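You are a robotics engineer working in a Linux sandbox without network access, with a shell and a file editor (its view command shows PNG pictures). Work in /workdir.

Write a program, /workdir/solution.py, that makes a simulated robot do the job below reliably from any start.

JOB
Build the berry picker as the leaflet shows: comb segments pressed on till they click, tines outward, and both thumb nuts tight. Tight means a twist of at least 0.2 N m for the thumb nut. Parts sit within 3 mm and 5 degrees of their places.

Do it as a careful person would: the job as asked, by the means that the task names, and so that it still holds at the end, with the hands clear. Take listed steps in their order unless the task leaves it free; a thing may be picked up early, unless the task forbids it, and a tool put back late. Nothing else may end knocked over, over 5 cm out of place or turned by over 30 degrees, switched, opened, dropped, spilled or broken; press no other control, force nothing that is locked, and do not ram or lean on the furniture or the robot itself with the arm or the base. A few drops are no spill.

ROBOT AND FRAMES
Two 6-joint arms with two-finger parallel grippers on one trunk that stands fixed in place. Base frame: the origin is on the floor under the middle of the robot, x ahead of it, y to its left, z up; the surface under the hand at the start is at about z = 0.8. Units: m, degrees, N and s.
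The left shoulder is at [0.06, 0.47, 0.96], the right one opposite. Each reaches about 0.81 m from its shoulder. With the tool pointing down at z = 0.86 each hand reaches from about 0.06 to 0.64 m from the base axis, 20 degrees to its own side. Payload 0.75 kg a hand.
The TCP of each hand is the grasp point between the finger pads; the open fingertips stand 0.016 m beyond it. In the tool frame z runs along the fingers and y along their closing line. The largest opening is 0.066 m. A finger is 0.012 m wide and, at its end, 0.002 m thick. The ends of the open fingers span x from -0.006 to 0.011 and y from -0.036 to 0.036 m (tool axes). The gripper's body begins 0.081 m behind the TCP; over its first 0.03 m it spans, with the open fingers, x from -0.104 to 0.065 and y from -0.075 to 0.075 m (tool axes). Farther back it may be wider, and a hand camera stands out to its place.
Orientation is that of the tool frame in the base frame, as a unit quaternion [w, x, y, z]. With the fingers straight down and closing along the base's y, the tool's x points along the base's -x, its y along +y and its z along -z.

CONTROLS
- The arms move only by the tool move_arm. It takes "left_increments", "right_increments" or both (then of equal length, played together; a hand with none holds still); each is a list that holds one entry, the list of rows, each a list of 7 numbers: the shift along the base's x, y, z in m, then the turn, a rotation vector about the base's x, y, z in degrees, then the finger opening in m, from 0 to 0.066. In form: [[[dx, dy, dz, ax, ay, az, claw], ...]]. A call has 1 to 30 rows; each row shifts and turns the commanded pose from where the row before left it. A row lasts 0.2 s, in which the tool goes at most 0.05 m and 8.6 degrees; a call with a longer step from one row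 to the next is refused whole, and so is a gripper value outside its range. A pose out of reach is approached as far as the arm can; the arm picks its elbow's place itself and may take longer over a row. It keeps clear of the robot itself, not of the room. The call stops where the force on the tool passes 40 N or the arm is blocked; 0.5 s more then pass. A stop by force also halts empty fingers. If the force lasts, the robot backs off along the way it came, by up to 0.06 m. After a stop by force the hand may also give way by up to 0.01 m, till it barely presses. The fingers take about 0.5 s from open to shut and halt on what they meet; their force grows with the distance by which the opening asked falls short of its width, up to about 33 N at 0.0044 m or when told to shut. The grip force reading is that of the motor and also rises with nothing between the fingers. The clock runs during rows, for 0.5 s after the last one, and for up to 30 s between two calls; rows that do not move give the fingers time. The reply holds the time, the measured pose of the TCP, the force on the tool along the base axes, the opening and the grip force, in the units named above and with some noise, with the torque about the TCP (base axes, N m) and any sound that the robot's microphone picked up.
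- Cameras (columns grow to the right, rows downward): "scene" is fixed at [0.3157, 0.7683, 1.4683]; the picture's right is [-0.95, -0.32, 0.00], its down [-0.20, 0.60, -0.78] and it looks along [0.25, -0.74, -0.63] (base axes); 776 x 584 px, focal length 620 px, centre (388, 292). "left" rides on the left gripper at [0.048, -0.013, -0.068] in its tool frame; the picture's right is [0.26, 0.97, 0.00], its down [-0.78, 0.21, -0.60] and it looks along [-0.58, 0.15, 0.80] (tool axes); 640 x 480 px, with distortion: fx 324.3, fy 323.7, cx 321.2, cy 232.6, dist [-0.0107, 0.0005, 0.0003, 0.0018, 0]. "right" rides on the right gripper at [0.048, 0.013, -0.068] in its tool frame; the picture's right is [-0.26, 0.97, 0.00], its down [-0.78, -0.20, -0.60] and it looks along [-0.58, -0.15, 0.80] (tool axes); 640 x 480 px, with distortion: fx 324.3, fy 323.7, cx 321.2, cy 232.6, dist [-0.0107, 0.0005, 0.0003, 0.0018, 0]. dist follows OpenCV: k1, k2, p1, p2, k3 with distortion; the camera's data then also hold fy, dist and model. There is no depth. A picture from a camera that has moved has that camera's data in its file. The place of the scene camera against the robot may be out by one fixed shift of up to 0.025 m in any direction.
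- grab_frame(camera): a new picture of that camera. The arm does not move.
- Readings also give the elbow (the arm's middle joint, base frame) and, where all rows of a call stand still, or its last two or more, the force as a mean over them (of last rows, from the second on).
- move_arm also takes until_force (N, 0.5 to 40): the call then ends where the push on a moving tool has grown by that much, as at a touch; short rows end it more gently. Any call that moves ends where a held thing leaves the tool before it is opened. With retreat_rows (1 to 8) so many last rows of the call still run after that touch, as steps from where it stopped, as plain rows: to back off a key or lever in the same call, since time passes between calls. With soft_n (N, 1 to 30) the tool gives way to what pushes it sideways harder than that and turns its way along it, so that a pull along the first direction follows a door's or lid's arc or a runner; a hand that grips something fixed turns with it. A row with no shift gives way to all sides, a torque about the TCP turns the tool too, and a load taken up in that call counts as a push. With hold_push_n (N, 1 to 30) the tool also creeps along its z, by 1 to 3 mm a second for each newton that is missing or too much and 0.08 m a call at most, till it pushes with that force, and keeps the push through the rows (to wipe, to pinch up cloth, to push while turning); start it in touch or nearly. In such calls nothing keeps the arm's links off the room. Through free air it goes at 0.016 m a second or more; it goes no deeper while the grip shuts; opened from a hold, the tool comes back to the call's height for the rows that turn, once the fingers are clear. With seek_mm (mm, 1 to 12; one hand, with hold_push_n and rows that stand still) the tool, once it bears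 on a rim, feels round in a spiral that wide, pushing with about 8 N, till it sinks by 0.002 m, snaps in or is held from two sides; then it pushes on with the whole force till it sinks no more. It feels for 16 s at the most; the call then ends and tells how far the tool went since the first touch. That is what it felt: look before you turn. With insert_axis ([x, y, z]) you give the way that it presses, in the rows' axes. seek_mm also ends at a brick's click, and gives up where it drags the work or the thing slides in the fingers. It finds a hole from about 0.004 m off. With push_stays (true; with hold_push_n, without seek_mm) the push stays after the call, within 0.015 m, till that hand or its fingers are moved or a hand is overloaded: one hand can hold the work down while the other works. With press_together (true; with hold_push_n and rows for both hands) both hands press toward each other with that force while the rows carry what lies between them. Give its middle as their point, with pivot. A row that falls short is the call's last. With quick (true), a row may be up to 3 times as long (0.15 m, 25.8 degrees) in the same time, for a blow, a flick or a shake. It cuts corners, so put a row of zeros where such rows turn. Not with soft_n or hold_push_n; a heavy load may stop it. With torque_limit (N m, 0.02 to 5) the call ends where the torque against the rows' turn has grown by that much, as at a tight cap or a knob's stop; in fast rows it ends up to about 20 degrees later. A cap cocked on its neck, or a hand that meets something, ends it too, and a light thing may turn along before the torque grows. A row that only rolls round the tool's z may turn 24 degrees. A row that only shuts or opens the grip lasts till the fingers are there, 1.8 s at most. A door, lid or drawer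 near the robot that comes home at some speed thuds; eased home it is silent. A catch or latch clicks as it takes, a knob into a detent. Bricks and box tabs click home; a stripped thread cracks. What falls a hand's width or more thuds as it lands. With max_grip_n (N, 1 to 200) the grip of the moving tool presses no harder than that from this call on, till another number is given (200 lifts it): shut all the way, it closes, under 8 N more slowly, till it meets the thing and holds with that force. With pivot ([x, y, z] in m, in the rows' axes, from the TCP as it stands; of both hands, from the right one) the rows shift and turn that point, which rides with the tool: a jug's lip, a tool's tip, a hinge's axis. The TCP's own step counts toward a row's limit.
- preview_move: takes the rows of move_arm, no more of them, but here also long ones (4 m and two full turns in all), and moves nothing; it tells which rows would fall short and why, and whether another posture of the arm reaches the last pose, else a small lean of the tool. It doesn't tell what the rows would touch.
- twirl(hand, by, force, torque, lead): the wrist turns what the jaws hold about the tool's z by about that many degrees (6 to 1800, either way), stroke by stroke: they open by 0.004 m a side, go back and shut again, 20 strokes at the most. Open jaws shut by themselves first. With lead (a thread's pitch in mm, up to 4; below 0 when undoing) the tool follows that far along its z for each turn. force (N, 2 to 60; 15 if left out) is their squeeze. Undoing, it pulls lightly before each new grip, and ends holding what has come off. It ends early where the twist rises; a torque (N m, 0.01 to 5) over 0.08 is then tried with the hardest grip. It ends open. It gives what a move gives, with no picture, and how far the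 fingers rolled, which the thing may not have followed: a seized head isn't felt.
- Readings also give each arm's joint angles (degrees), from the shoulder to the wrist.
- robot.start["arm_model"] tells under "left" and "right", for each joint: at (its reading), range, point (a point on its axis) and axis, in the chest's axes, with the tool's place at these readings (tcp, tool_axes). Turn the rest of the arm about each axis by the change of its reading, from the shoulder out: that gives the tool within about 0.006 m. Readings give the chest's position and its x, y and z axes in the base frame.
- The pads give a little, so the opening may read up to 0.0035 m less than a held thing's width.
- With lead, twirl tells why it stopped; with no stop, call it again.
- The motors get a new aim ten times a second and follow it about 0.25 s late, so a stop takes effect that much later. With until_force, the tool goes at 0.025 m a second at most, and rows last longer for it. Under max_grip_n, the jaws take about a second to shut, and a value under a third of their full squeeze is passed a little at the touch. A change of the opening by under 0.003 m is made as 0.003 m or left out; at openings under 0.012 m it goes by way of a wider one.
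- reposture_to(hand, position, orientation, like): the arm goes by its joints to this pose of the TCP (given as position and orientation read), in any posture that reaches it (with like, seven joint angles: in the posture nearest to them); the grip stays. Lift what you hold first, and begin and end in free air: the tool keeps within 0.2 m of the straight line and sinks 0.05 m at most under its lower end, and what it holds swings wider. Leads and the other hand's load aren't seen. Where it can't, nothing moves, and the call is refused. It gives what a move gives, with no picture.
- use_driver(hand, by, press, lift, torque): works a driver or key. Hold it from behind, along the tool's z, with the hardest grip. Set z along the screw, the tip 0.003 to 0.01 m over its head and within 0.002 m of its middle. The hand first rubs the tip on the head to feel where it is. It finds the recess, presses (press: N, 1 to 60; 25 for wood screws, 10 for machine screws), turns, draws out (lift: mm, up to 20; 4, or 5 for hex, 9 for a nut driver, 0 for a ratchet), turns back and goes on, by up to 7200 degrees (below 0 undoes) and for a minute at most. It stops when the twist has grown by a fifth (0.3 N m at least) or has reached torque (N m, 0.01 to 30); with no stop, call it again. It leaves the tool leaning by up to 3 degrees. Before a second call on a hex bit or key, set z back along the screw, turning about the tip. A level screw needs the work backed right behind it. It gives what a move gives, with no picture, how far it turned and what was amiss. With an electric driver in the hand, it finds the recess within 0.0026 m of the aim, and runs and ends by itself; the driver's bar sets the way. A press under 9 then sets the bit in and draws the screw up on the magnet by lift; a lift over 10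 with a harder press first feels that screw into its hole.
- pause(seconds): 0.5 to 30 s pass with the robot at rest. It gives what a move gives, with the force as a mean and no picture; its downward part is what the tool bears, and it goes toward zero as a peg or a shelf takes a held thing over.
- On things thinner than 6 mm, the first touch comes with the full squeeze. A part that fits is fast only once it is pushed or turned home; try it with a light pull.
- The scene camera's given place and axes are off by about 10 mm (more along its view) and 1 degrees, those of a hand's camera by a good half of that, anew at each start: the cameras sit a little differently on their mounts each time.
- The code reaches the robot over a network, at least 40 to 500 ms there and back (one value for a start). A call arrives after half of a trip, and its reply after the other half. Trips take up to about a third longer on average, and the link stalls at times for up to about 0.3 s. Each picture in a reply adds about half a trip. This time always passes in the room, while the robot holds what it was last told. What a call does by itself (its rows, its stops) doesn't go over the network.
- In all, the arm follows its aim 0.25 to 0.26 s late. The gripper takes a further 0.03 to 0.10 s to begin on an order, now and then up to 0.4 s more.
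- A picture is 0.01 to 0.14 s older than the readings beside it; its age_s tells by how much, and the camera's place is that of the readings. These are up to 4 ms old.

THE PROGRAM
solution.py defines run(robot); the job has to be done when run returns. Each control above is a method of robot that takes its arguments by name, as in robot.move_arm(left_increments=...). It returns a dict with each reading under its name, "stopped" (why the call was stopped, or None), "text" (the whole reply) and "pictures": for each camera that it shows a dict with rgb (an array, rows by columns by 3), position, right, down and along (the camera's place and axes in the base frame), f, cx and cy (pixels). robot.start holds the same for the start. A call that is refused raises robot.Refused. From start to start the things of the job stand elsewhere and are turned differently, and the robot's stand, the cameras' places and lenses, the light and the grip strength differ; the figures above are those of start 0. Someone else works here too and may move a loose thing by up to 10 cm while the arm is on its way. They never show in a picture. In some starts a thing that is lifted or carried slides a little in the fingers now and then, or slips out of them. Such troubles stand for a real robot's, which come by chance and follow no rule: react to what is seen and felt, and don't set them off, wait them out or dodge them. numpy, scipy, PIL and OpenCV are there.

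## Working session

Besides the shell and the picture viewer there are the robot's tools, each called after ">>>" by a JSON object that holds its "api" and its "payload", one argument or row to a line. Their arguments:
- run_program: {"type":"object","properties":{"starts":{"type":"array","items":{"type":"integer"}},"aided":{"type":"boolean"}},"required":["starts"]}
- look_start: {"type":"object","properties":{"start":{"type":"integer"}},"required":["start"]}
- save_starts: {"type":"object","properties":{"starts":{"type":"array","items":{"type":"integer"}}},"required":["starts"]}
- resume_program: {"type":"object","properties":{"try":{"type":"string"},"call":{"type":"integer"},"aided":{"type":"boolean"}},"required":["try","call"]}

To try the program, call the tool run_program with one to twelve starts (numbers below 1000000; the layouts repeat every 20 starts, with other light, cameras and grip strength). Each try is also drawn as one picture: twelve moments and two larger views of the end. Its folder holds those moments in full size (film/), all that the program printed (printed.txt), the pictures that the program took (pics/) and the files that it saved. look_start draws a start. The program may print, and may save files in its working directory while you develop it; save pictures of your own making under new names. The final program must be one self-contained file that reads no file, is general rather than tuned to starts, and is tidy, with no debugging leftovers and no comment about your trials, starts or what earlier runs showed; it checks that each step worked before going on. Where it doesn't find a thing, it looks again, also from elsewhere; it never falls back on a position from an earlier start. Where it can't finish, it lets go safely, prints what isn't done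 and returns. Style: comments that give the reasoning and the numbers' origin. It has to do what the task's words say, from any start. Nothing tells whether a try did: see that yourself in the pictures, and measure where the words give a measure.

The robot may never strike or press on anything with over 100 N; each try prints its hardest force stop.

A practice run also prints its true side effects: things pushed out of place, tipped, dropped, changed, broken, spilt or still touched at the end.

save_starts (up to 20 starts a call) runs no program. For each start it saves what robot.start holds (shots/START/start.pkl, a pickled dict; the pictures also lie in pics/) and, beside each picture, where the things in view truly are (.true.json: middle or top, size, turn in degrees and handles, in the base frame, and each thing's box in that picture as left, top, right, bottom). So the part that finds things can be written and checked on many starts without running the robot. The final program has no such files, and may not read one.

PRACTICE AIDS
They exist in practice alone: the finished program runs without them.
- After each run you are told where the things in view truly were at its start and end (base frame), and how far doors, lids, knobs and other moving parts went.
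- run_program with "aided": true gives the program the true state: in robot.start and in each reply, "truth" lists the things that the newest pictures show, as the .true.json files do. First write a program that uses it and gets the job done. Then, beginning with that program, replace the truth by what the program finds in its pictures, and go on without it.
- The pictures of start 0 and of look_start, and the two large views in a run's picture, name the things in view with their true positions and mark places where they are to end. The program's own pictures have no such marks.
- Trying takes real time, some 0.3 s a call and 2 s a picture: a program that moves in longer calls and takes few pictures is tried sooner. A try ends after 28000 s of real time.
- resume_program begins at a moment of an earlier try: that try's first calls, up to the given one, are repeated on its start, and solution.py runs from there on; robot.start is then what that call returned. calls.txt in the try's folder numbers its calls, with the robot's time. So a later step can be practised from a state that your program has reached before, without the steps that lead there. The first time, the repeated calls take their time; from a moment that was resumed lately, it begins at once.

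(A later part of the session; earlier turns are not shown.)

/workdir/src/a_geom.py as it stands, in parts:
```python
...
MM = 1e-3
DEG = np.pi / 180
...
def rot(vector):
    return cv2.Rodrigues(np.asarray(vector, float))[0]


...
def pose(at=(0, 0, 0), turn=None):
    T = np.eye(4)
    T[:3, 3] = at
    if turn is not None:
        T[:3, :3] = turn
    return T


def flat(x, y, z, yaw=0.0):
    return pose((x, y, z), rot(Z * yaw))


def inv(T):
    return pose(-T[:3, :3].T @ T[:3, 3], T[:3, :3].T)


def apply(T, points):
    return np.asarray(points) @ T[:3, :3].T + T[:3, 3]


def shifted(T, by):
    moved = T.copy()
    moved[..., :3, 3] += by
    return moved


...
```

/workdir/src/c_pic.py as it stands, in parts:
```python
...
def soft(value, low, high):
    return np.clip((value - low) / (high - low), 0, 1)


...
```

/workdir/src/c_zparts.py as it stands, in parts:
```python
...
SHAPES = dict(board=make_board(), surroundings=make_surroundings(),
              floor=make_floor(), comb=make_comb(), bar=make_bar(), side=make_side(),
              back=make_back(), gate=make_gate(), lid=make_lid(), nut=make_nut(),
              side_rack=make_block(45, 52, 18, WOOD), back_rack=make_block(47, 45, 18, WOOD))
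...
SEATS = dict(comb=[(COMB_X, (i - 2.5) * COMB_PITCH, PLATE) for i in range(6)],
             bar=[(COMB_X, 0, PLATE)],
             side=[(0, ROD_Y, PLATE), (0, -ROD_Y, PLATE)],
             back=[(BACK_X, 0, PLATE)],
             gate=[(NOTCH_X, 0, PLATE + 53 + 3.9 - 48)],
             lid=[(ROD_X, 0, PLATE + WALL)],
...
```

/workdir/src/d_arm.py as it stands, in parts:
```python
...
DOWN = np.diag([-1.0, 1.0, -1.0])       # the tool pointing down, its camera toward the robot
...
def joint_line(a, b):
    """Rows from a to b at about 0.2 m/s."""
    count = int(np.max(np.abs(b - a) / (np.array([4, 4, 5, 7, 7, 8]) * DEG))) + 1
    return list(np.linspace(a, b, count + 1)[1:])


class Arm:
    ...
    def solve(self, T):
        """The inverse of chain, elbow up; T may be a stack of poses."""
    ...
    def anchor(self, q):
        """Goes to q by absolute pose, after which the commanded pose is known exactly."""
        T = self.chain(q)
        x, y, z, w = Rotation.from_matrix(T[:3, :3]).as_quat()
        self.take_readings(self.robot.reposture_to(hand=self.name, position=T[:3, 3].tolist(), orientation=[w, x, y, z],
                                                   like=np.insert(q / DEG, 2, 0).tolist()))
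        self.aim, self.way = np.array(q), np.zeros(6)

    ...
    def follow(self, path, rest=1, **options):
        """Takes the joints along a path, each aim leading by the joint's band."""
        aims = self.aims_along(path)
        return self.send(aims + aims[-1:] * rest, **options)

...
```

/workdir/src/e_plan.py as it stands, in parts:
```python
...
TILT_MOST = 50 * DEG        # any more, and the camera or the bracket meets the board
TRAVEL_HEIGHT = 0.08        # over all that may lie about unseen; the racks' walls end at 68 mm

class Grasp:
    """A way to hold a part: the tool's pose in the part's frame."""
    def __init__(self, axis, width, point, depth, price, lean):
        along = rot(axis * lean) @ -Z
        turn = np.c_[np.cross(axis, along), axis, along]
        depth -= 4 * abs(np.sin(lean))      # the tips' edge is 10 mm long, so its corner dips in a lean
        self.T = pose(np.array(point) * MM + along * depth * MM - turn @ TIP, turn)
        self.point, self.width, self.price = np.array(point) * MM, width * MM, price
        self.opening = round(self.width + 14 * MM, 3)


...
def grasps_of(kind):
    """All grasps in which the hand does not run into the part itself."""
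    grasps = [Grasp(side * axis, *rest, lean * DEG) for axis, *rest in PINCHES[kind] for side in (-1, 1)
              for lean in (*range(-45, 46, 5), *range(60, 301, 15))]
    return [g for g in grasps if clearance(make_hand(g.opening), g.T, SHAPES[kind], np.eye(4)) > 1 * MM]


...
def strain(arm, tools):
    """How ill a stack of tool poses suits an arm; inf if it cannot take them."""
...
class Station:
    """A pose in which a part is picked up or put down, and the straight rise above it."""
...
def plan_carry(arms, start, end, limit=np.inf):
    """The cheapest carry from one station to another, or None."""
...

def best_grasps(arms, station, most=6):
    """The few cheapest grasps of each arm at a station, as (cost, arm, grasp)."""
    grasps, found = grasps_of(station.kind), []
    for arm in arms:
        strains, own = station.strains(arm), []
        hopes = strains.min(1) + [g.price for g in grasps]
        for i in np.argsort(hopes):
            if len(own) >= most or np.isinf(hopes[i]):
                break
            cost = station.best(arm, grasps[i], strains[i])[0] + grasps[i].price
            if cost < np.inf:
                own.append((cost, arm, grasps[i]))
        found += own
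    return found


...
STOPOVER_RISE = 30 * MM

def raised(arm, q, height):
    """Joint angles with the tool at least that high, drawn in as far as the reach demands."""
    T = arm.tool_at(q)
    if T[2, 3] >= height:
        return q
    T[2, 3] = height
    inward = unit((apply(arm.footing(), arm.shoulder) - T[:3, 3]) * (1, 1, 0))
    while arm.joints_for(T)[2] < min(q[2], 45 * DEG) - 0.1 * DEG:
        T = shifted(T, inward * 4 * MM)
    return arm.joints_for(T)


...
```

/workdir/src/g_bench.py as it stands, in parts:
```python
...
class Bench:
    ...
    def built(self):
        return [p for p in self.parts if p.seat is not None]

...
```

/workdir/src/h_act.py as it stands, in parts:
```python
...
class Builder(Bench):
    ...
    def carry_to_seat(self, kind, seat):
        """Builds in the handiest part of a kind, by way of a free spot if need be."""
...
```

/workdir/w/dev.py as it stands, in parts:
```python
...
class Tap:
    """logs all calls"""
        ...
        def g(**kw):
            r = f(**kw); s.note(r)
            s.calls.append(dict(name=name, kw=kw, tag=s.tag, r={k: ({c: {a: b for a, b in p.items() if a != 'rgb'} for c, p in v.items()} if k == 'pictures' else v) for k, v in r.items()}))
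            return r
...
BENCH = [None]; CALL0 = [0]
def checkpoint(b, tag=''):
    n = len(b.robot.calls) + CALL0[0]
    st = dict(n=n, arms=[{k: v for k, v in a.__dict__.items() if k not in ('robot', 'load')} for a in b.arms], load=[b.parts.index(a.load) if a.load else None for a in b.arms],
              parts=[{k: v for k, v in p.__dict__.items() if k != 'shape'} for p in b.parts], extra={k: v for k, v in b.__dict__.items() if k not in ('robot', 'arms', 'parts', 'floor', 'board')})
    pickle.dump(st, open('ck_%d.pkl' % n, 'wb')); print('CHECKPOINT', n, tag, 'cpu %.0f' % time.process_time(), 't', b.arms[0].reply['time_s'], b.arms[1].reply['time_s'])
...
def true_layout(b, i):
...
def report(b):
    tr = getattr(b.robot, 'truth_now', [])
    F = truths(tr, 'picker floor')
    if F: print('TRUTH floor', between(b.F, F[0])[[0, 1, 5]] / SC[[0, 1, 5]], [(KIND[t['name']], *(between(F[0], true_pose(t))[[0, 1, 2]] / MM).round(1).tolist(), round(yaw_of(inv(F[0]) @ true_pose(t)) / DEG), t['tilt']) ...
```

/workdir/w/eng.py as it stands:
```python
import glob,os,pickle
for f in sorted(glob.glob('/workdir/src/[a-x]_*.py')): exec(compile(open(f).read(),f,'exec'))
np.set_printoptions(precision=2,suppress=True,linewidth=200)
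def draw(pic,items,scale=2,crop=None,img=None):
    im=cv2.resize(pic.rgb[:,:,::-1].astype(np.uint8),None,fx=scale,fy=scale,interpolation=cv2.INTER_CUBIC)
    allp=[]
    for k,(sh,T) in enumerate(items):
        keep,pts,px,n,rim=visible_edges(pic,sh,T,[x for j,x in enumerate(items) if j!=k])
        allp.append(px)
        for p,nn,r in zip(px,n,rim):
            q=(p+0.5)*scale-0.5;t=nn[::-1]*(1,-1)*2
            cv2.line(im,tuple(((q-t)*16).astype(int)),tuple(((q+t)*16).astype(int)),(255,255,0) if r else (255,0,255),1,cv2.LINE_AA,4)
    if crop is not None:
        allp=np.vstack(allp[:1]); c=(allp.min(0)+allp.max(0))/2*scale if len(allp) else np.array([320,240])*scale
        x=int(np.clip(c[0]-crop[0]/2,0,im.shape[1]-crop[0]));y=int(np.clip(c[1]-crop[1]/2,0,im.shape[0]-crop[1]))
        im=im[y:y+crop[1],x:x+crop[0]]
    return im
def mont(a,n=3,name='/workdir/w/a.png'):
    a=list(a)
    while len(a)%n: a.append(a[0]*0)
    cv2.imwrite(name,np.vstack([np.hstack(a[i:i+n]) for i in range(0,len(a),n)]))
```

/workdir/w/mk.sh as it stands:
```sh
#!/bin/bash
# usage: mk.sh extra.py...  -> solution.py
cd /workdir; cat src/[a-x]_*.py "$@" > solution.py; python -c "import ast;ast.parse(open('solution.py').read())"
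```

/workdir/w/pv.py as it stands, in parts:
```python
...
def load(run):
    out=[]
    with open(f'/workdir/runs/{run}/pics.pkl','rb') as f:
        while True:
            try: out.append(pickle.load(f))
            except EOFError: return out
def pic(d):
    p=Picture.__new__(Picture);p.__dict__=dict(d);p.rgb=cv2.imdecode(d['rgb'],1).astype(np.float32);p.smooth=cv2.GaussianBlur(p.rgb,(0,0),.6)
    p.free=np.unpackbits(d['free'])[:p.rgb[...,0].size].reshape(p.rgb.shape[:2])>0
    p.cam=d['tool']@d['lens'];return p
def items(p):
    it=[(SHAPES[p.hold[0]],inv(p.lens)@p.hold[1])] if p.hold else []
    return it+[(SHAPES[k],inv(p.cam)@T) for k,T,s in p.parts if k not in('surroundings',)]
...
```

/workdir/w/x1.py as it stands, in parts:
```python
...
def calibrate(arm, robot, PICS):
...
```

```bash
cd /workdir; python - <<'EOF'
s=open('src/e_plan.py').read()
a=s.index('def best_grasps');b=s.index('def raised')
s=s[:a]+'''def varied_grasps(arms, station):
    """For each arm and each lean the cheapest grasp that suits a station, as (cost, arm, grasp)."""
    grasps, found = grasps_of(station.kind), {}
    for arm in arms:
        strains = station.strains(arm)
        hopes = strains.min(1) + [g.price for g in grasps]
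        for i in np.argsort(hopes)[:np.isfinite(hopes).sum()]:
            key = arm, *grasps[i].T[:3, 1:3].round(2).ravel()
            if key not in found and grasps[i].lean % 10 == 0:
                cost = station.best(arm, grasps[i], strains[i])[0] + grasps[i].price
                if cost < np.inf:
                    found[key] = cost, arm, grasps[i]
    return list(found.values())


def free_spots(shape, board, parts):
    """Poses all over the board for a part, with the room that each has (seen from above)."""
    cell, half = 2 * MM, SHAPES['board'].high[:2]
    free = np.ones((2 * half / cell).astype(int), np.uint8)
    for part in parts:
        if part.kind != 'board':
            for corners in part.shape.corners:
                cells = (apply(inv(board) @ part.T, corners)[:, :2] + half) / cell
                cv2.fillConvexPoly(free, cv2.convexHull(np.round(cells[:, ::-1]).astype(np.int32)), 0)
    distance = cv2.distanceTransform(free, cv2.DIST_L2, 5) * cell
    spots = np.array([flat(x, y, 0, yaw) for yaw in np.arange(0, 2 * np.pi, 20 * DEG)
                      for x in np.arange(-0.195, 0.15, 0.015) for y in np.arange(-0.3, 0.31, 0.015)])
    outline = np.unique(np.round(shape.probes[:, :2] / 0.004), axis=0) * 0.004
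    points = np.swapaxes(spots[:, :2, :2] @ outline.T, 1, 2) + spots[:, None, :2, 3]
    on_board = (np.abs(points) < half - 4 * MM).all((1, 2))
    cells = ((points[on_board] + half) / cell).astype(int)
    return board @ spots[on_board], distance[cells[..., 0], cells[..., 1]].min(1)


def plan_stopover(arms, start, end, board, keep_off=(), limit=np.inf):
    """A carry to a free spot on the board from which a second carry gets to the end station
    (if there is one). Returns the cost of both and the first carry."""
    spots, rooms = free_spots(SHAPES[start.kind], board, [*start.parts, *keep_off])
    spots, rooms = spots[rooms > 12 * MM], rooms[rooms > 12 * MM]
    extras = 1.5 * np.linalg.norm(spots[:, :3, 3] - start.T[:3, 3], axis=1) + 1.5 * soft(rooms, 30 * MM, 12 * MM)
    hopes = extras
    for station in (start, end) if end else (start,):
        hopes = hopes + np.min([cost + strain(arm, shifted(spots @ grasp.T, Z * STOPOVER_RISE))
                                for cost, arm, grasp in varied_grasps(arms, station)]
                               + [np.full(len(spots), np.inf)], axis=0)
    best = None
    for tried, i in enumerate(np.argsort(hopes)[:80]):
        if hopes[i] >= limit or (best and tried >= 10):
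            break
        stop = Station(start.kind, spots[i], STOPOVER_RISE, start.parts)
        first = plan_carry(arms, start, stop, limit - extras[i])
        second = first and end and plan_carry(arms, stop, end, limit - extras[i] - first.cost)
        if first and (second or not end):
            limit, best = extras[i] + first.cost + (second.cost if end else 0), first
    return limit, best


'''+s[b:]
s=s.replace("TRAVEL_HEIGHT = 0.08 ","STOPOVER_RISE = 0.03\nTRAVEL_HEIGHT = 0.08 ")
s=s.replace('''        along = rot(axis * lean) @ -Z
''','''        along = rot(axis * lean * DEG) @ -Z
''').replace("depth -= 4 * abs(np.sin(lean))   ","depth -= 4 * abs(np.sin(lean * DEG))").replace("self.point, self.width, self.price = np.array(point) * MM, width * MM, price","self.point, self.width, self.price, self.lean = np.array(point) * MM, width * MM, price, lean").replace("Grasp(side * axis, *rest, lean * DEG)","Grasp(side * axis, *rest, lean)")
open('src/e_plan.py','w').write(s)
EOF
cd w; (python t18.py 2 3 16 15 5 0 > o1.txt &  python t18.py 1 6 12 14 10 13 > o2.txt; wait); grep -v 'comb.*direct' o1.txt o2.txt -h | grep -v "bar\|gate"
```

```text
  side 61.5 1.3 direct left lean 14 pt [-12.   0.  51.]  t 1.2
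  side -61.5 4.1 relay left lean 0 pt [ 0.  0. 51.] (array([-0.1 ,  0.15]), 80) t 1.7
  back 0 1.5 direct right lean 14 pt [  0. -15.  51.]  t 1.7
  lid 0 0.6 direct right lean 10 pt [ 0.   0.  41.5]  t 1.9
  nut 61.5 0.6 direct left lean 10 pt [ 0.  0. 10.]  t 2.8
  nut -61.5 0.8 direct right lean 0 pt [ 0.  0. 10.]  t 3.5
  comb -45.0 5.6 relay left lean 19 pt [ 0.   0.  12.5] (array([-0.11,  0.12]), 180) t 2.2
  side 61.5 1.3 direct left lean 14 pt [-12.   0.  51.]  t 2.2
  side -61.5 4.0 relay left lean 0 pt [ 0.  0. 51.] (array([-0.13,  0.15]), 40) t 2.6
  back 0 1.5 direct right lean 14 pt [  0. -15.  51.]  t 2.6
  lid 0 0.6 direct right lean 10 pt [ 0.   0.  41.5]  t 2.7
  nut 61.5 0.6 direct left lean 10 pt [ 0.  0. 10.]  t 2.8
  nut -61.5 0.1 direct right lean 4 pt [ 0.  0. 10.]  t 3.0
  side 61.5 1.3 direct left lean 14 pt [-12.   0.  51.]  t 2.5
  side -61.5 4.3 relay left lean 0 pt [ 0.  0. 51.] (array([-0.11,  0.11]), 0) t 3.0
  back 0 1.5 direct right lean 14 pt [  0. -15.  51.]  t 3.0
  lid 0 0.6 direct right lean 10 pt [ 0.   0.  41.5]  t 3.0
  nut 61.5 0.6 direct left lean 10 pt [ 0.  0. 10.]  t 3.1
  nut -61.5 0.0 direct right lean 0 pt [ 0.  0. 10.]  t 3.1
  side 61.5 0.1 direct left lean 4 pt [ 0.  0. 51.]  t 0.7
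  side -61.5 4.3 direct left lean 25 pt [-45.   0.  43.]  t 1.1
  back 0 10.1 relay right lean 19 pt [  0. -15.  51.] (array([-0.18, -0.13]), 180) t 1.6
  lid 0 8.8 relay right lean 0 pt [ 0.   0.  41.5] (array([-0.1 , -0.21]), -60) t 2.7
  nut 61.5 0.6 direct left lean 10 pt [ 0.  0. 10.]  t 3.8
  nut -61.5 1.9 direct right lean 19 pt [ 0.  0. 10.]  t 3.8
  comb 27.0 3.6 relay left lean 0 pt [ 0.   0.  12.5] (array([-0.18,  0.11]), -100) t 3.0
  comb 9.0 3.6 relay left lean 0 pt [ 0.   0.  12.5] (array([-0.18,  0.11]), -100) t 4.5
  comb -9.0 3.9 relay left lean 0 pt [0. 0. 9.] (array([-0.18,  0.11]), -100) t 5.6
  comb -27.0 5.2 relay left lean 14 pt [ 0.   0.  12.5] (array([-0.1 ,  0.11]), -20) t 6.4
   comb (-54.0, -45.0, 9.0) NONE
  side 61.5 7.8 relay left lean 14 pt [-12.   0.  51.] (array([-0.08,  0.18]), 40) t 7.4
  side -61.5 5.6 relay left lean 14 pt [-45.   0.  43.] (array([-0.11,  0.11]), 20) t 7.7
   back (59.0, 0, 9.0) NONE
  lid 0 2.0 direct right lean 14 pt [-20.    0.   41.5]  t 8.0
  nut 61.5 3.0 direct right lean 25 pt [ 0.  0. 10.]  t 9.5
  nut -61.5 4.1 relay left lean 14 pt [ 0.  0. 10.] (array([-0.1 ,  0.11]), -155) t 10.4
   comb (-54.0, 45.0, 9.0) NONE
  side 61.5 1.0 direct left lean 10 pt [-12.   0.  51.]  t 0.3
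  side -61.5 4.6 relay left lean 0 pt [ 0.  0. 51.] (array([-0.14,  0.11]), 60) t 0.7
  back 0 8.9 direct right lean 40 pt [ 0. 30. 51.]  t 1.2
  lid 0 5.3 direct right lean 29 pt [-20.    0.   41.5]  t 1.6
  nut 61.5 3.3 relay right lean 0 pt [ 0.  0. 10.] (array([-0.16, -0.09]), 40) t 3.3
  nut -61.5 0.9 direct right lean 14 pt [ 0.  0. 10.]  t 3.4
  comb 9.0 3.4 relay left lean 0 pt [ 0.   0.  12.5] (array([-0.14,  0.12]), 180) t 5.5
  comb -9.0 3.5 relay left lean 0 pt [ 0.   0.  12.5] (array([-0.14,  0.12]), 180) t 6.9
  comb -27.0 4.0 relay left lean 10 pt [ 0.   0.  12.5] (array([-0.14,  0.12]), 180) t 7.9
  side 61.5 5.1 relay left lean 4 pt [ 0.  0. 51.] (array([-0.05,  0.15]), 40) t 9.3
  side -61.5 3.7 relay left lean 10 pt [-12.   0.  51.] (array([-0.11,  0.11]), 20) t 9.7
  back 0 2.2 direct right lean 19 pt [  0. -15.  51.]  t 9.8
  lid 0 0.5 direct right lean 10 pt [ 0.   0.  41.5]  t 9.9
  nut 61.5 1.2 direct right lean 14 pt [ 0.  0. 10.]  t 10.0
   nut (11.5, -61.5, 80.0) NONE
  side 61.5 0.0 direct left lean 0 pt [ 0.  0. 51.]  t 1.0
  side -61.5 2.4 direct left lean 14 pt [-45.   0.  43.]  t 1.0
  back 0 4.3 relay right lean 4 pt [ 0.  0. 51.] (array([-0.16, -0.16]), 180) t 1.5
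  lid 0 5.8 relay right lean 0 pt [ 0.   0.  41.5] (array([-0.07, -0.13]), 80) t 2.1
  nut 61.5 0.5 direct left lean 10 pt [ 0.  0. 10.]  t 2.1
  nut -61.5 0.9 direct right lean 14 pt [ 0.  0. 10.]  t 2.1
  comb -27.0 3.6 relay left lean 0 pt [ 0.   0.  12.5] (array([-0.18,  0.08]), -100) t 2.9
  comb -45.0 3.7 relay left lean 0 pt [ 0.   0.  12.5] (array([-0.18,  0.08]), -100) t 3.5
  side 61.5 2.9 direct left lean 14 pt [-45.   0.  43.]  t 4.4
  side -61.5 4.1 relay left lean 4 pt [ 0.  0. 51.] (array([-0.13,  0.11]), 40) t 4.8
  back 0 4.7 direct right lean 25 pt [ 0. 30. 51.]  t 5.3
  lid 0 2.1 direct right lean 14 pt [-20.    0.   41.5]  t 5.3
  nut 61.5 2.8 direct left lean 25 pt [ 0.  0. 10.]  t 8.5
   nut (11.5, -61.5, 80.0) NONE
  comb -9.0 3.4 relay left lean 0 pt [ 0.   0.  12.5] (array([-0.18,  0.18]), 100) t 6.2
  comb -27.0 3.4 relay left lean 0 pt [ 0.   0.  12.5] (array([-0.11,  0.15]), -80) t 7.3
  comb -45.0 3.6 relay left lean 4 pt [ 0.   0.  12.5] (array([-0.16,  0.18]), 140) t 7.8
  side 61.5 3.9 relay left lean 10 pt [-12.   0.  51.] (array([-0.08,  0.18]), 40) t 8.6
  side -61.5 4.9 relay left lean 10 pt [-45.   0.  43.] (array([-0.08,  0.12]), 0) t 9.0
  back 0 0.7 direct right lean 10 pt [  0. -15.  51.]  t 9.1
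  lid 0 0.0 direct right lean 0 pt [ 0.   0.  41.5]  t 9.1
  nut 61.5 0.4 direct right lean 10 pt [ 0.  0. 10.]  t 9.1
  nut -61.5 0.0 direct right lean 0 pt [ 0.  0. 10.]  t 9.2
  comb 45.0 3.5 relay left lean 0 pt [0. 0. 9.] (array([0.01, 0.17]), 160) t 1.9
  side 61.5 1.0 direct left lean 10 pt [-12.   0.  51.]  t 1.9
  side -61.5 5.3 relay left lean 0 pt [ 0.  0. 51.] (array([-0.14,  0.11]), 60) t 2.3
  back 0 8.9 direct right lean 40 pt [  0. -30.  51.]  t 2.8
  lid 0 5.3 direct right lean 29 pt [-20.    0.   41.5]  t 3.2
  nut 61.5 3.4 relay right lean 0 pt [ 0.  0. 10.] (array([-0.16, -0.09]), 40) t 6.0
   nut (11.5, -61.5, 80.0) NONE
  comb 45.0 4.1 relay left lean 10 pt [0. 0. 9.] (array([-0.11,  0.3 ]), 140) t 3.8
  side 61.5 0.0 direct left lean 0 pt [ 0.  0. 51.]  t 3.8
  side -61.5 2.4 direct left lean 14 pt [-45.   0.  43.]  t 3.9
  back 0 4.2 relay right lean 4 pt [ 0.  0. 51.] (array([-0.05, -0.12]), 60) t 4.4
  lid 0 5.0 relay right lean 0 pt [ 0.   0.  41.5] (array([-0.1 , -0.15]), -80) t 4.9
  nut 61.5 0.0 direct left lean 0 pt [ 0.  0. 10.]  t 5.0
  nut -61.5 0.9 direct right lean 14 pt [ 0.  0. 10.]  t 5.0
```

```bash
cd /workdir; cat > w/r3.py <<'EOF'

def run(robot):
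    robot = Tap(robot); b = BENCH[0] = Builder(robot)
    F = true_layout(b, int(os.getcwd().split('start')[-1]) % 20)
    for a in b.arms:
        a.park = a.solve(pose((.22, -a.sign * .33, 1.12), DOWN)); a.anchor(a.park); a.base = inv(F)
    for a in b.arms:
        calibrate(a, robot, [])
        if a.name == 'left': a.follow(joint_line(a.q, a.park))
    checkpoint(b)
    go_on(b)

def go_on(b):
    try:
        for kind, seats in SEATS.items():
            for seat in seats[::-1] if kind == 'comb' else seats:
                seat = pose(np.array(seat) * MM)
                if any(p.kind == kind and np.allclose(p.seat[:3, 3], seat[:3, 3]) for p in b.built()): continue
                b.carry_to_seat(kind, seat); report(b); checkpoint(b, kind)
    except (SystemExit, Trouble) as e: print('END', e)
EOF
w/mk.sh w/dev.py w/x1.py w/r3.py
```

```text
(no output)
```

>>> {"api": "run_program", "payload": {
  "starts": [2,7],
  "aided": true
}}

```text
start 2: the program ran to its end; ended at 127 s after 63 calls; force stops 0; side effects: picker comb6 is still touched; picture: runs/010_start2/film.png
truly, at the start (base frame, m): clamp bar middle [0.435, -0.315, 0.829], turned -90.0 degrees; picker side middle [0.505, 0.235, 0.852], turned -90.0 degrees; picker side middle [0.505, 0.175, 0.852], turned -90.0 degrees; picker back middle [0.555, -0.295, 0.852], turned -90.0 degrees; berry gate middle [0.505, -0.295, 0.847], turned -90.0 degrees; handle plate middle [0.314, -0.358, 0.84], turned -156.0 degrees; comb segment middle [0.397, 0.311, 0.824], turned 80.0 degrees; comb segment middle [0.501, 0.104, 0.824], turned 58.0 degrees; comb segment middle [0.345, 0.211, 0.824], turned -90.0 degrees; comb segment middle [0.288, 0.166, 0.824], turned -84.0 degrees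; comb segment middle [0.345, 0.115, 0.824], turned -90.0 degrees; comb segment middle [0.288, -0.161, 0.824], turned -89.0 degrees; thumb nut middle [0.282, -0.089, 0.823], turned -2.0 degrees; thumb nut middle [0.25, 0.032, 0.823], turned -71.0 degrees; picker floor middle [0.425, -0.045, 0.862], turned -90.0 degrees; picker work board middle [0.445, -0.045, 0.807], turned -90.0 degrees
truly, at the end (base frame, m): clamp bar middle [0.435, -0.315, 0.829], turned -90.0 degrees; picker side middle [0.505, 0.235, 0.852], turned -90.0 degrees; picker side middle [0.505, 0.175, 0.852], turned -90.0 degrees; picker back middle [0.555, -0.295, 0.852], turned -90.0 degrees; berry gate middle [0.505, -0.295, 0.847], turned -90.0 degrees; handle plate middle [0.314, -0.358, 0.84], turned -156.0 degrees; comb segment middle [0.397, 0.311, 0.824], turned 80.0 degrees; comb segment middle [0.501, 0.104, 0.824], turned 58.0 degrees; comb segment middle [0.333, 0.0, 0.835], turned -90.0 degrees; comb segment middle [0.288, 0.166, 0.824], turned -84.0 degrees; comb segment middle [0.345, 0.115, 0.824], turned -90.0 degrees; comb segment middle [0.332, -0.017, 0.862], turned -90.0 degrees; thumb nut middle [0.282, -0.089, 0.823], turned -2.0 degrees; thumb nut middle [0.25, 0.032, 0.823], turned -71.0 degrees; picker floor middle [0.425, -0.046, 0.862], turned -90.0 degrees; picker work board middle [0.445, -0.045, 0.807], turned -90.0 degrees
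 sd [0.17 0.23 0.6  0.39 0.48 0.21]
   hover [ 2.64  1.3  -0.47  0.3   0.03  0.33]
  [pic 15 call 36]
   fit comb 0.60 n184 [-0.39 -0.03 -0.13  0.58 -0.16 -1.24] sd [0.1  0.19 0.35 0.35 0.34 0.19]
   at part [-0.43 -2.27  0.93  0.21  0.09 -0.27]
   gap 0.0215 0.022
  [pic 16 call 40]
   fit held comb 0.51 n126 [-0.18 -0.08 -0.53 -0.66  0.06 -0.19] sd [0.1  0.2  0.31 0.41 0.21 0.15]
  [pic 17 call 42]
   fit held comb 0.48 n127 [-0.01 -0.52  0.2  -0.5  -0.33  0.51] sd [0.1  0.22 0.3  0.42 0.21 0.15]
   fit floor 0.77 n137 [-0.18 -0.49  0.    0.    0.   -0.07] sd [0.09 0.09 0.25 0.14 0.14 0.09]
   hover [ 0.25 -0.54 -0.75] [ 0.18 -0.09  0.13]
  [pic 18 call 44]
   fit held comb 0.48 n127 [ 0.04  0.1  -0.01  0.01 -0.32  0.55] sd [0.09 0.22 0.3  0.44 0.21 0.15]
   fit floor 0.76 n103 [-0.38  0.17  0.    0.    0.   -0.03] sd [0.09 0.08 0.23 0.14 0.16 0.1 ]
   miss [[0.4, -0.7, -1.0], [0.4, -0.6, -1.0]]
   ENTRY comb 0 loops 1 sunk [[-0.8, 0.5, 4.4], [-0.8, 0.5, 4.4]] [4.4, -6.8, 8.9] time_s: 92.5
   seat [ 0.56 -0.66  3.78] [2.7, -3.6, 12.2] time_s: 94.8
   push 8 [ 0.06 -0.26 -0.3 ] [-5.5, 7.0, 12.4] time_s: 96.7 | heard: snap
  [pic 19 call 49]
   fit held comb 0.47 n127 [-0.01 -0.11  0.06 -0.21 -0.34  0.57] sd [0.1  0.21 0.3  0.42 0.21 0.15]
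   fit floor 0.72 n88 [ 0.23 -0.34  0.    0.   -0.   -0.15] sd [0.09 0.08 0.21 0.14 0.16 0.1 ]
   SEATED comb [ 0.33  0.01 -0.03  0.53 -0.18 -0.5 ]
  [pic 20 call 52]
   fit floor 0.56 n321 [0.72 0.19 0.   0.   0.   0.29] sd [0.07 0.08 0.23 0.13 0.11 0.07]
TRUTH floor [ 0. -1.  0.] [('comb', -53.5, 46.0, 11.0, 0, 1)]
CHECKPOINT 52 comb cpu 8 t 102.2 65.8
carry comb right direct 0.7 lean 0 [-0.1  -0.12  0.  ] [-0.05  0.03  0.01]
  [pic 21 call 55]
   fit comb 0.41 n167 [ 0.    0.55 -0.16  0.1  -0.23 -0.11] sd [0.17 0.19 0.56 0.4  0.48 0.2 ]
   hover [-0.85  2.52  0.69  0.12  0.35  0.29]
  [pic 22 call 57]
   fit comb 0.43 n163 [-0.12 -0.26 -0.38  0.45 -0.16 -1.19] sd [0.15 0.18 0.37 0.38 0.44 0.21]
   at part [ 0.49 -0.09 -0.    0.03 -0.37 -0.15]
   gap 0.0215 0.022
  [pic 23 call 61]
   fit held comb 0.61 n117 [-0.2   0.07 -0.87 -0.27  0.3   0.64] sd [0.09 0.18 0.34 0.43 0.22 0.13]
  [pic 24 call 63]
   fit held comb 0.47 n117 [-0.14  0.19 -0.11  0.16 -0.08 -0.16] sd [0.1  0.2  0.35 0.48 0.22 0.14]
   fit floor 0.37 n275 [-0.18  0.62  0.   -0.   -0.   -0.49] sd [0.07 0.1  0.21 0.12 0.12 0.06]
   fit floor 0.38 n274 [-0.18  0.71  0.   -0.   -0.   -0.5 ] sd [0.07 0.1  0.21 0.12 0.12 0.06]
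END the floor is not where it was

start 7: the program ran to its end; ended at 181 s after 85 calls; force stops 0; side effects: picker comb4 is still touched; picture: runs/010_start7/film.png
truly, at the start (base frame, m): clamp bar middle [0.444, -0.353, 0.822], turned -104.0 degrees; picker side middle [0.505, 0.285, 0.852], turned -90.0 degrees; picker side middle [0.505, 0.225, 0.852], turned -90.0 degrees; picker back middle [0.555, -0.245, 0.852], turned -90.0 degrees; berry gate middle [0.505, -0.245, 0.847], turned -90.0 degrees; handle plate middle [0.336, -0.295, 0.84], turned 88.0 degrees; comb segment middle [0.38, 0.375, 0.824], turned -113.0 degrees; comb segment middle [0.302, 0.319, 0.824], turned 87.0 degrees; comb segment middle [0.393, 0.252, 0.824], turned 21.0 degrees; comb segment middle [0.477, 0.137, 0.824], turned 48.0 degrees; comb segment middle [0.289, 0.205, 0.824], turned -78.0 degrees; comb segment middle [0.31, 0.114, 0.824], turned -146.0 degrees; thumb nut middle [0.337, -0.187, 0.823], turned 14.0 degrees; thumb nut middle [0.258, 0.012, 0.823], turned -90.0 degrees; picker floor middle [0.425, 0.005, 0.862], turned -90.0 degrees; picker work board middle [0.445, 0.005, 0.807], turned -90.0 degrees
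truly, at the end (base frame, m): clamp bar middle [0.444, -0.353, 0.822], turned -105.0 degrees; picker side middle [0.505, 0.285, 0.852], turned -90.0 degrees; picker side middle [0.505, 0.225, 0.852], turned -90.0 degrees; picker back middle [0.555, -0.245, 0.852], turned -90.0 degrees; berry gate middle [0.505, -0.245, 0.847], turned -90.0 degrees; handle plate middle [0.336, -0.295, 0.84], turned 88.0 degrees; comb segment middle [0.38, 0.375, 0.824], turned -113.0 degrees; comb segment middle [0.302, 0.319, 0.824], turned 87.0 degrees; comb segment middle [0.393, 0.252, 0.824], turned 21.0 degrees; comb segment middle [0.326, 0.061, 0.844], turned -92.0 degrees; comb segment middle [0.289, 0.205, 0.824], turned -78.0 degrees; comb segment middle [0.31, 0.114, 0.824], turned -146.0 degrees; thumb nut middle [0.337, -0.187, 0.823], turned 14.0 degrees; thumb nut middle [0.258, 0.012, 0.823], turned -90.0 degrees; picker floor middle [0.418, 0.012, 0.862], turned -91.0 degrees; picker work board middle [0.445, 0.005, 0.807], turned -90.0 degrees
 n125 [-0.03  0.77 -0.93  0.83 -0.13  0.22] sd [0.09 0.17 0.32 0.41 0.22 0.13]
   fit floor 0.73 n82 [ 0.2  -0.15  0.    0.   -0.    0.02] sd [0.09 0.08 0.23 0.14 0.16 0.09]
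   miss [[-0.0, 1.6, 0.8], [-0.0, 1.6, 1.0]]
   hover [-0.74 -0.06  0.9 ] [0.18 0.01 0.03]
  [pic 29 call 71]
   fit held comb 0.53 n126 [-0.13 -1.75  1.93 -1.97  0.01 -0.23] sd [0.1  0.21 0.37 0.39 0.22 0.13]
   fit floor 0.75 n80 [-0.07  0.09  0.    0.   -0.    0.02] sd [0.09 0.08 0.24 0.14 0.16 0.09]
   miss [[-0.7, -1.9, 3.0], [-0.8, -2.1, 2.9]]
   ENTRY comb 4 loops 3 sunk [[-1.7, -0.5, -2.5], [-1.7, -0.4, -2.7]] [-0.7, 1.8, 12.6] time_s: 150.2
   hover [-0.71 -0.45 -0.26] [ 0.01  0.03 -0.17]
  [pic 30 call 74]
   fit held comb 0.54 n127 [ 0.01 -0.53  0.67 -0.73  0.04 -0.33] sd [0.09 0.2  0.35 0.39 0.22 0.13]
   fit floor 0.74 n77 [ 0.37 -0.4   0.    0.   -0.   -0.  ] sd [0.09 0.08 0.23 0.14 0.17 0.09]
   miss [[-1.1, -0.4, 0.3], [-1.1, -0.5, 0.3]]
   ENTRY comb 5 loops 1 sunk [[-0.1, 1.3, 0.3], [-0.1, 1.4, 0.1]] [-1.6, 0.8, 8.3] time_s: 158.0
   hover [ 0.3  -0.87  2.38] [-0.07  0.1   0.02]
  [pic 31 call 77]
   fit held comb 0.57 n127 [-0.   -0.73  0.87 -0.85  0.14 -0.28] sd [0.09 0.2  0.34 0.38 0.21 0.13]
   fit floor 0.71 n80 [-3.55  3.29  0.    0.   -0.   -0.38] sd [0.09 0.08 0.23 0.14 0.17 0.1 ]
   miss [[3.9, -6.1, 3.3], [3.9, -5.9, 3.2]]
   hover [-1.22 -1.04  1.74] [-0.02 -0.02 -0.07]
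  [pic 32 call 79]
   fit held comb 0.50 n122 [ 0.01  2.7  -3.16  0.66 -0.11  0.14] sd [0.09 0.2  0.32 0.48 0.22 0.13]
   fit floor 0.51 n117 [-0.31  0.38  0.    0.   -0.    0.02] sd [0.09 0.08 0.23 0.13 0.17 0.1 ]
   miss [[-1.3, 1.6, -1.5], [-1.3, 1.7, -1.4]]
   hover [-1.01 -0.75 -0.97] [ 0.11 -0.09 -0.01]
  [pic 33 call 81]
   fit held comb 0.54 n127 [-0.08 -2.29  2.61 -0.54  0.11 -0.23] sd [0.09 0.21 0.35 0.39 0.22 0.14]
   fit floor 0.71 n78 [-0.   -0.19  0.    0.   -0.   -0.04] sd [0.09 0.09 0.23 0.14 0.17 0.1 ]
   miss [[-1.2, -2.7, 1.7], [-1.2, -2.8, 1.6]]
   ENTRY comb 6 loops 3 sunk [[-0.1, 1.5, -3.3], [-0.1, 1.6, -3.4]] [1.8, -3.1, 13.3] time_s: 173.4
   hover [ 0.14 -0.36  2.59] [ 0.01 -0.27 -0.12]
  [pic 34 call 84]
   fit held comb 0.53 n127 [-0.09 -0.67  0.89 -0.5   0.16 -0.31] sd [0.09 0.22 0.35 0.41 0.21 0.14]
   fit floor 0.72 n83 [ 0.07 -0.04  0.    0.   -0.    0.02] sd [0.09 0.08 0.23 0.13 0.17 0.09]
   miss [[0.0, -1.0, 3.4], [0.0, -1.0, 3.5]]
   ENTRY comb 7 loops 1 sunk [[-0.3, 0.5, -4.0], [-0.3, 0.6, -4.1]] [1.1, -3.2, 13.9] time_s: 181.2
END the comb does not go on
```

```bash
cd /workdir; sed -n 19,60p runs/010_start7/printed.txt | cut -c1-170; cd w; python pv.py 010_start7 16,17,18,29,32,34 crop
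```

```text
  [pic 8 call 21]
right 1 blades 0.46 floor 0.60 345 [ 0.55  0.57  0.15 -0.02 -0.   -0.01]
  [pic 9 call 23]
right 2 blades 0.45 floor 0.60 403 [ 0.35  0.36  0.03  0.32  0.09 -0.03]
  [pic 10 call 25]
right 3 blades 0.43 floor 0.65 330 [-0.13  0.07 -0.08  0.04 -0.07 -0.03]
  [pic 11 call 27]
right 4 blades 0.47 floor 0.65 411 [-0.03 -0.12  0.    0.01 -0.07 -0.  ]
  [pic 12 call 29]
right 5 blades 0.44 floor 0.62 329 [-0.13  0.23  0.08 -0.01  0.04 -0.04]
  [pic 13 call 31]
right 6 blades 0.48 floor 0.66 322 [ 0.1   0.   -0.08 -0.06 -0.04 -0.08]
[ 0.04 -0.13  0.38  0.02 -2.13 -3.54 -0.04 -0.35  1.07  0.11 -0.06 -0.51 -5.35 -0.57  1.23  0.12  0.2  -0.56]
[0.77 0.43 0.35 0.22 0.34 0.81 0.15 0.13 0.11 0.04 0.05 0.04 6.4  5.19 3.94 0.31 0.28 1.  ]
CHECKPOINT 31  cpu 7 t 32.2 56.8
carry comb left direct 0.0 lean 0 [0.02 0.16 0.  ] [-0.05  0.04  0.01]
  [pic 14 call 34]
   fit comb 0.56 n167 [ 0.27 -0.15 -0.19 -0.44  0.05  1.47] sd [0.15 0.2  0.55 0.38 0.45 0.18]
   hover [ 4.    0.32 -0.03 -0.08  0.01 -0.07]
  [pic 15 call 36]
   fit comb 0.62 n151 [ 0.44  0.19  0.14 -0.36  0.03 -0.23] sd [0.14 0.18 0.37 0.35 0.42 0.21]
   at part [-1.57 -0.36  1.35 -0.01 -0.12 -0.08]
   gap 0.0214 0.022
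  [pic 16 call 40]
   fit held comb 0.70 n126 [-0.08 -0.5   0.87  0.71 -0.07  0.  ] sd [0.09 0.15 0.3  0.38 0.22 0.12]
  [pic 17 call 43]
   fit held comb 0.49 n124 [ 0.09 -0.15  0.3   0.   -0.07  0.18] sd [0.09 0.17 0.33 0.41 0.22 0.13]
   fit floor 0.74 n95 [-0.48  0.64  0.    0.    0.    0.01] sd [0.09 0.08 0.24 0.14 0.15 0.08]
   hover [1.05 0.38 0.57] [ 0.19 -0.21  0.1 ]
  [pic 18 call 45]
   fit held comb 0.51 n126 [-0.12 -1.55  1.64 -2.   -0.   -0.25] sd [0.1  0.21 0.38 0.4  0.22 0.13]
   fit floor 0.71 n80 [-0.09  0.01  0.    0.   -0.   -0.03] sd [0.09 0.07 0.24 0.14 0.16 0.08]
   miss [[0.8, -1.0, 2.1], [0.8, -1.1, 2.1]]
   hover [-3.34 -2.49 -0.44] [ 0.03 -0.07 -0.27]
  [pic 19 call 47]
   fit held comb 0.53 n126 [-0.04 -0.64  0.69 -0.88  0.1  -0.39] sd [0.1  0.21 0.37 0.4  0.22 0.13]
   fit floor 0.70 n75 [-0.02  0.16  0.    0.   -0.    0.  ] sd [0.08 0.09 0.24 0.14 0.17 0.1 ]
   miss [[-3.3, -3.3, 0.3], [-3.3, -3.5, 0.2]]
   hover [-1.85 -1.22 -1.52] [-0.04  0.07 -0.03]
  [pic 20 call 49]
   fit held comb 0.55 n125 [-0.02 -0.03  0.03 -0.18  0.09 -0.38] sd [0.1  0.21 0.37 0.4  0.22 0.13]
   fit floor 0.72 n76 [-0.17 -0.29  0.    0.   -0.   -0.02] sd [0.08 0.08 0.23 0.14 0.17 0.09]
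```

View /workdir/w/a.png

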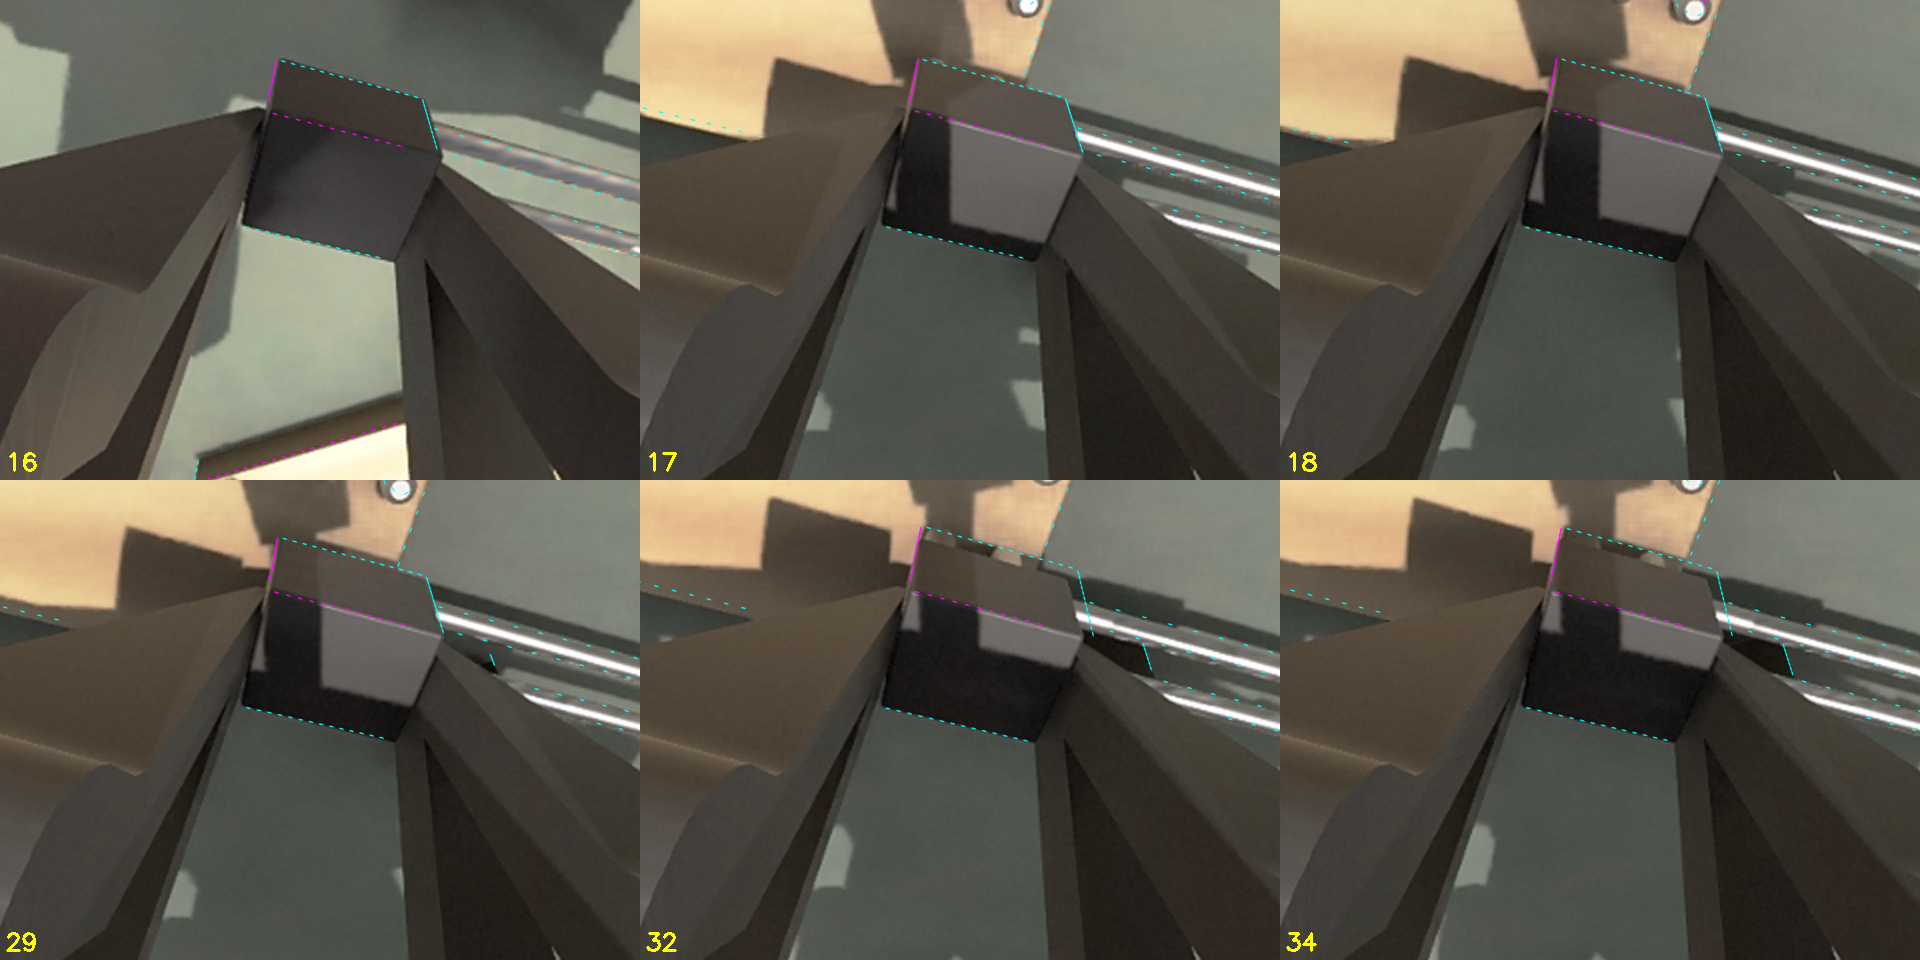

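```bash
cd /workdir/w; python - <<'EOF'
import sys;sys.argv=['x']
from pv import *
D=load('010_start2');p=pic(D[24]);p.rgb=(p.rgb/255)**.8*255
cv2.imwrite('a.png',draw(p,items(p),2))
EOF
```

```text
(no output)
```

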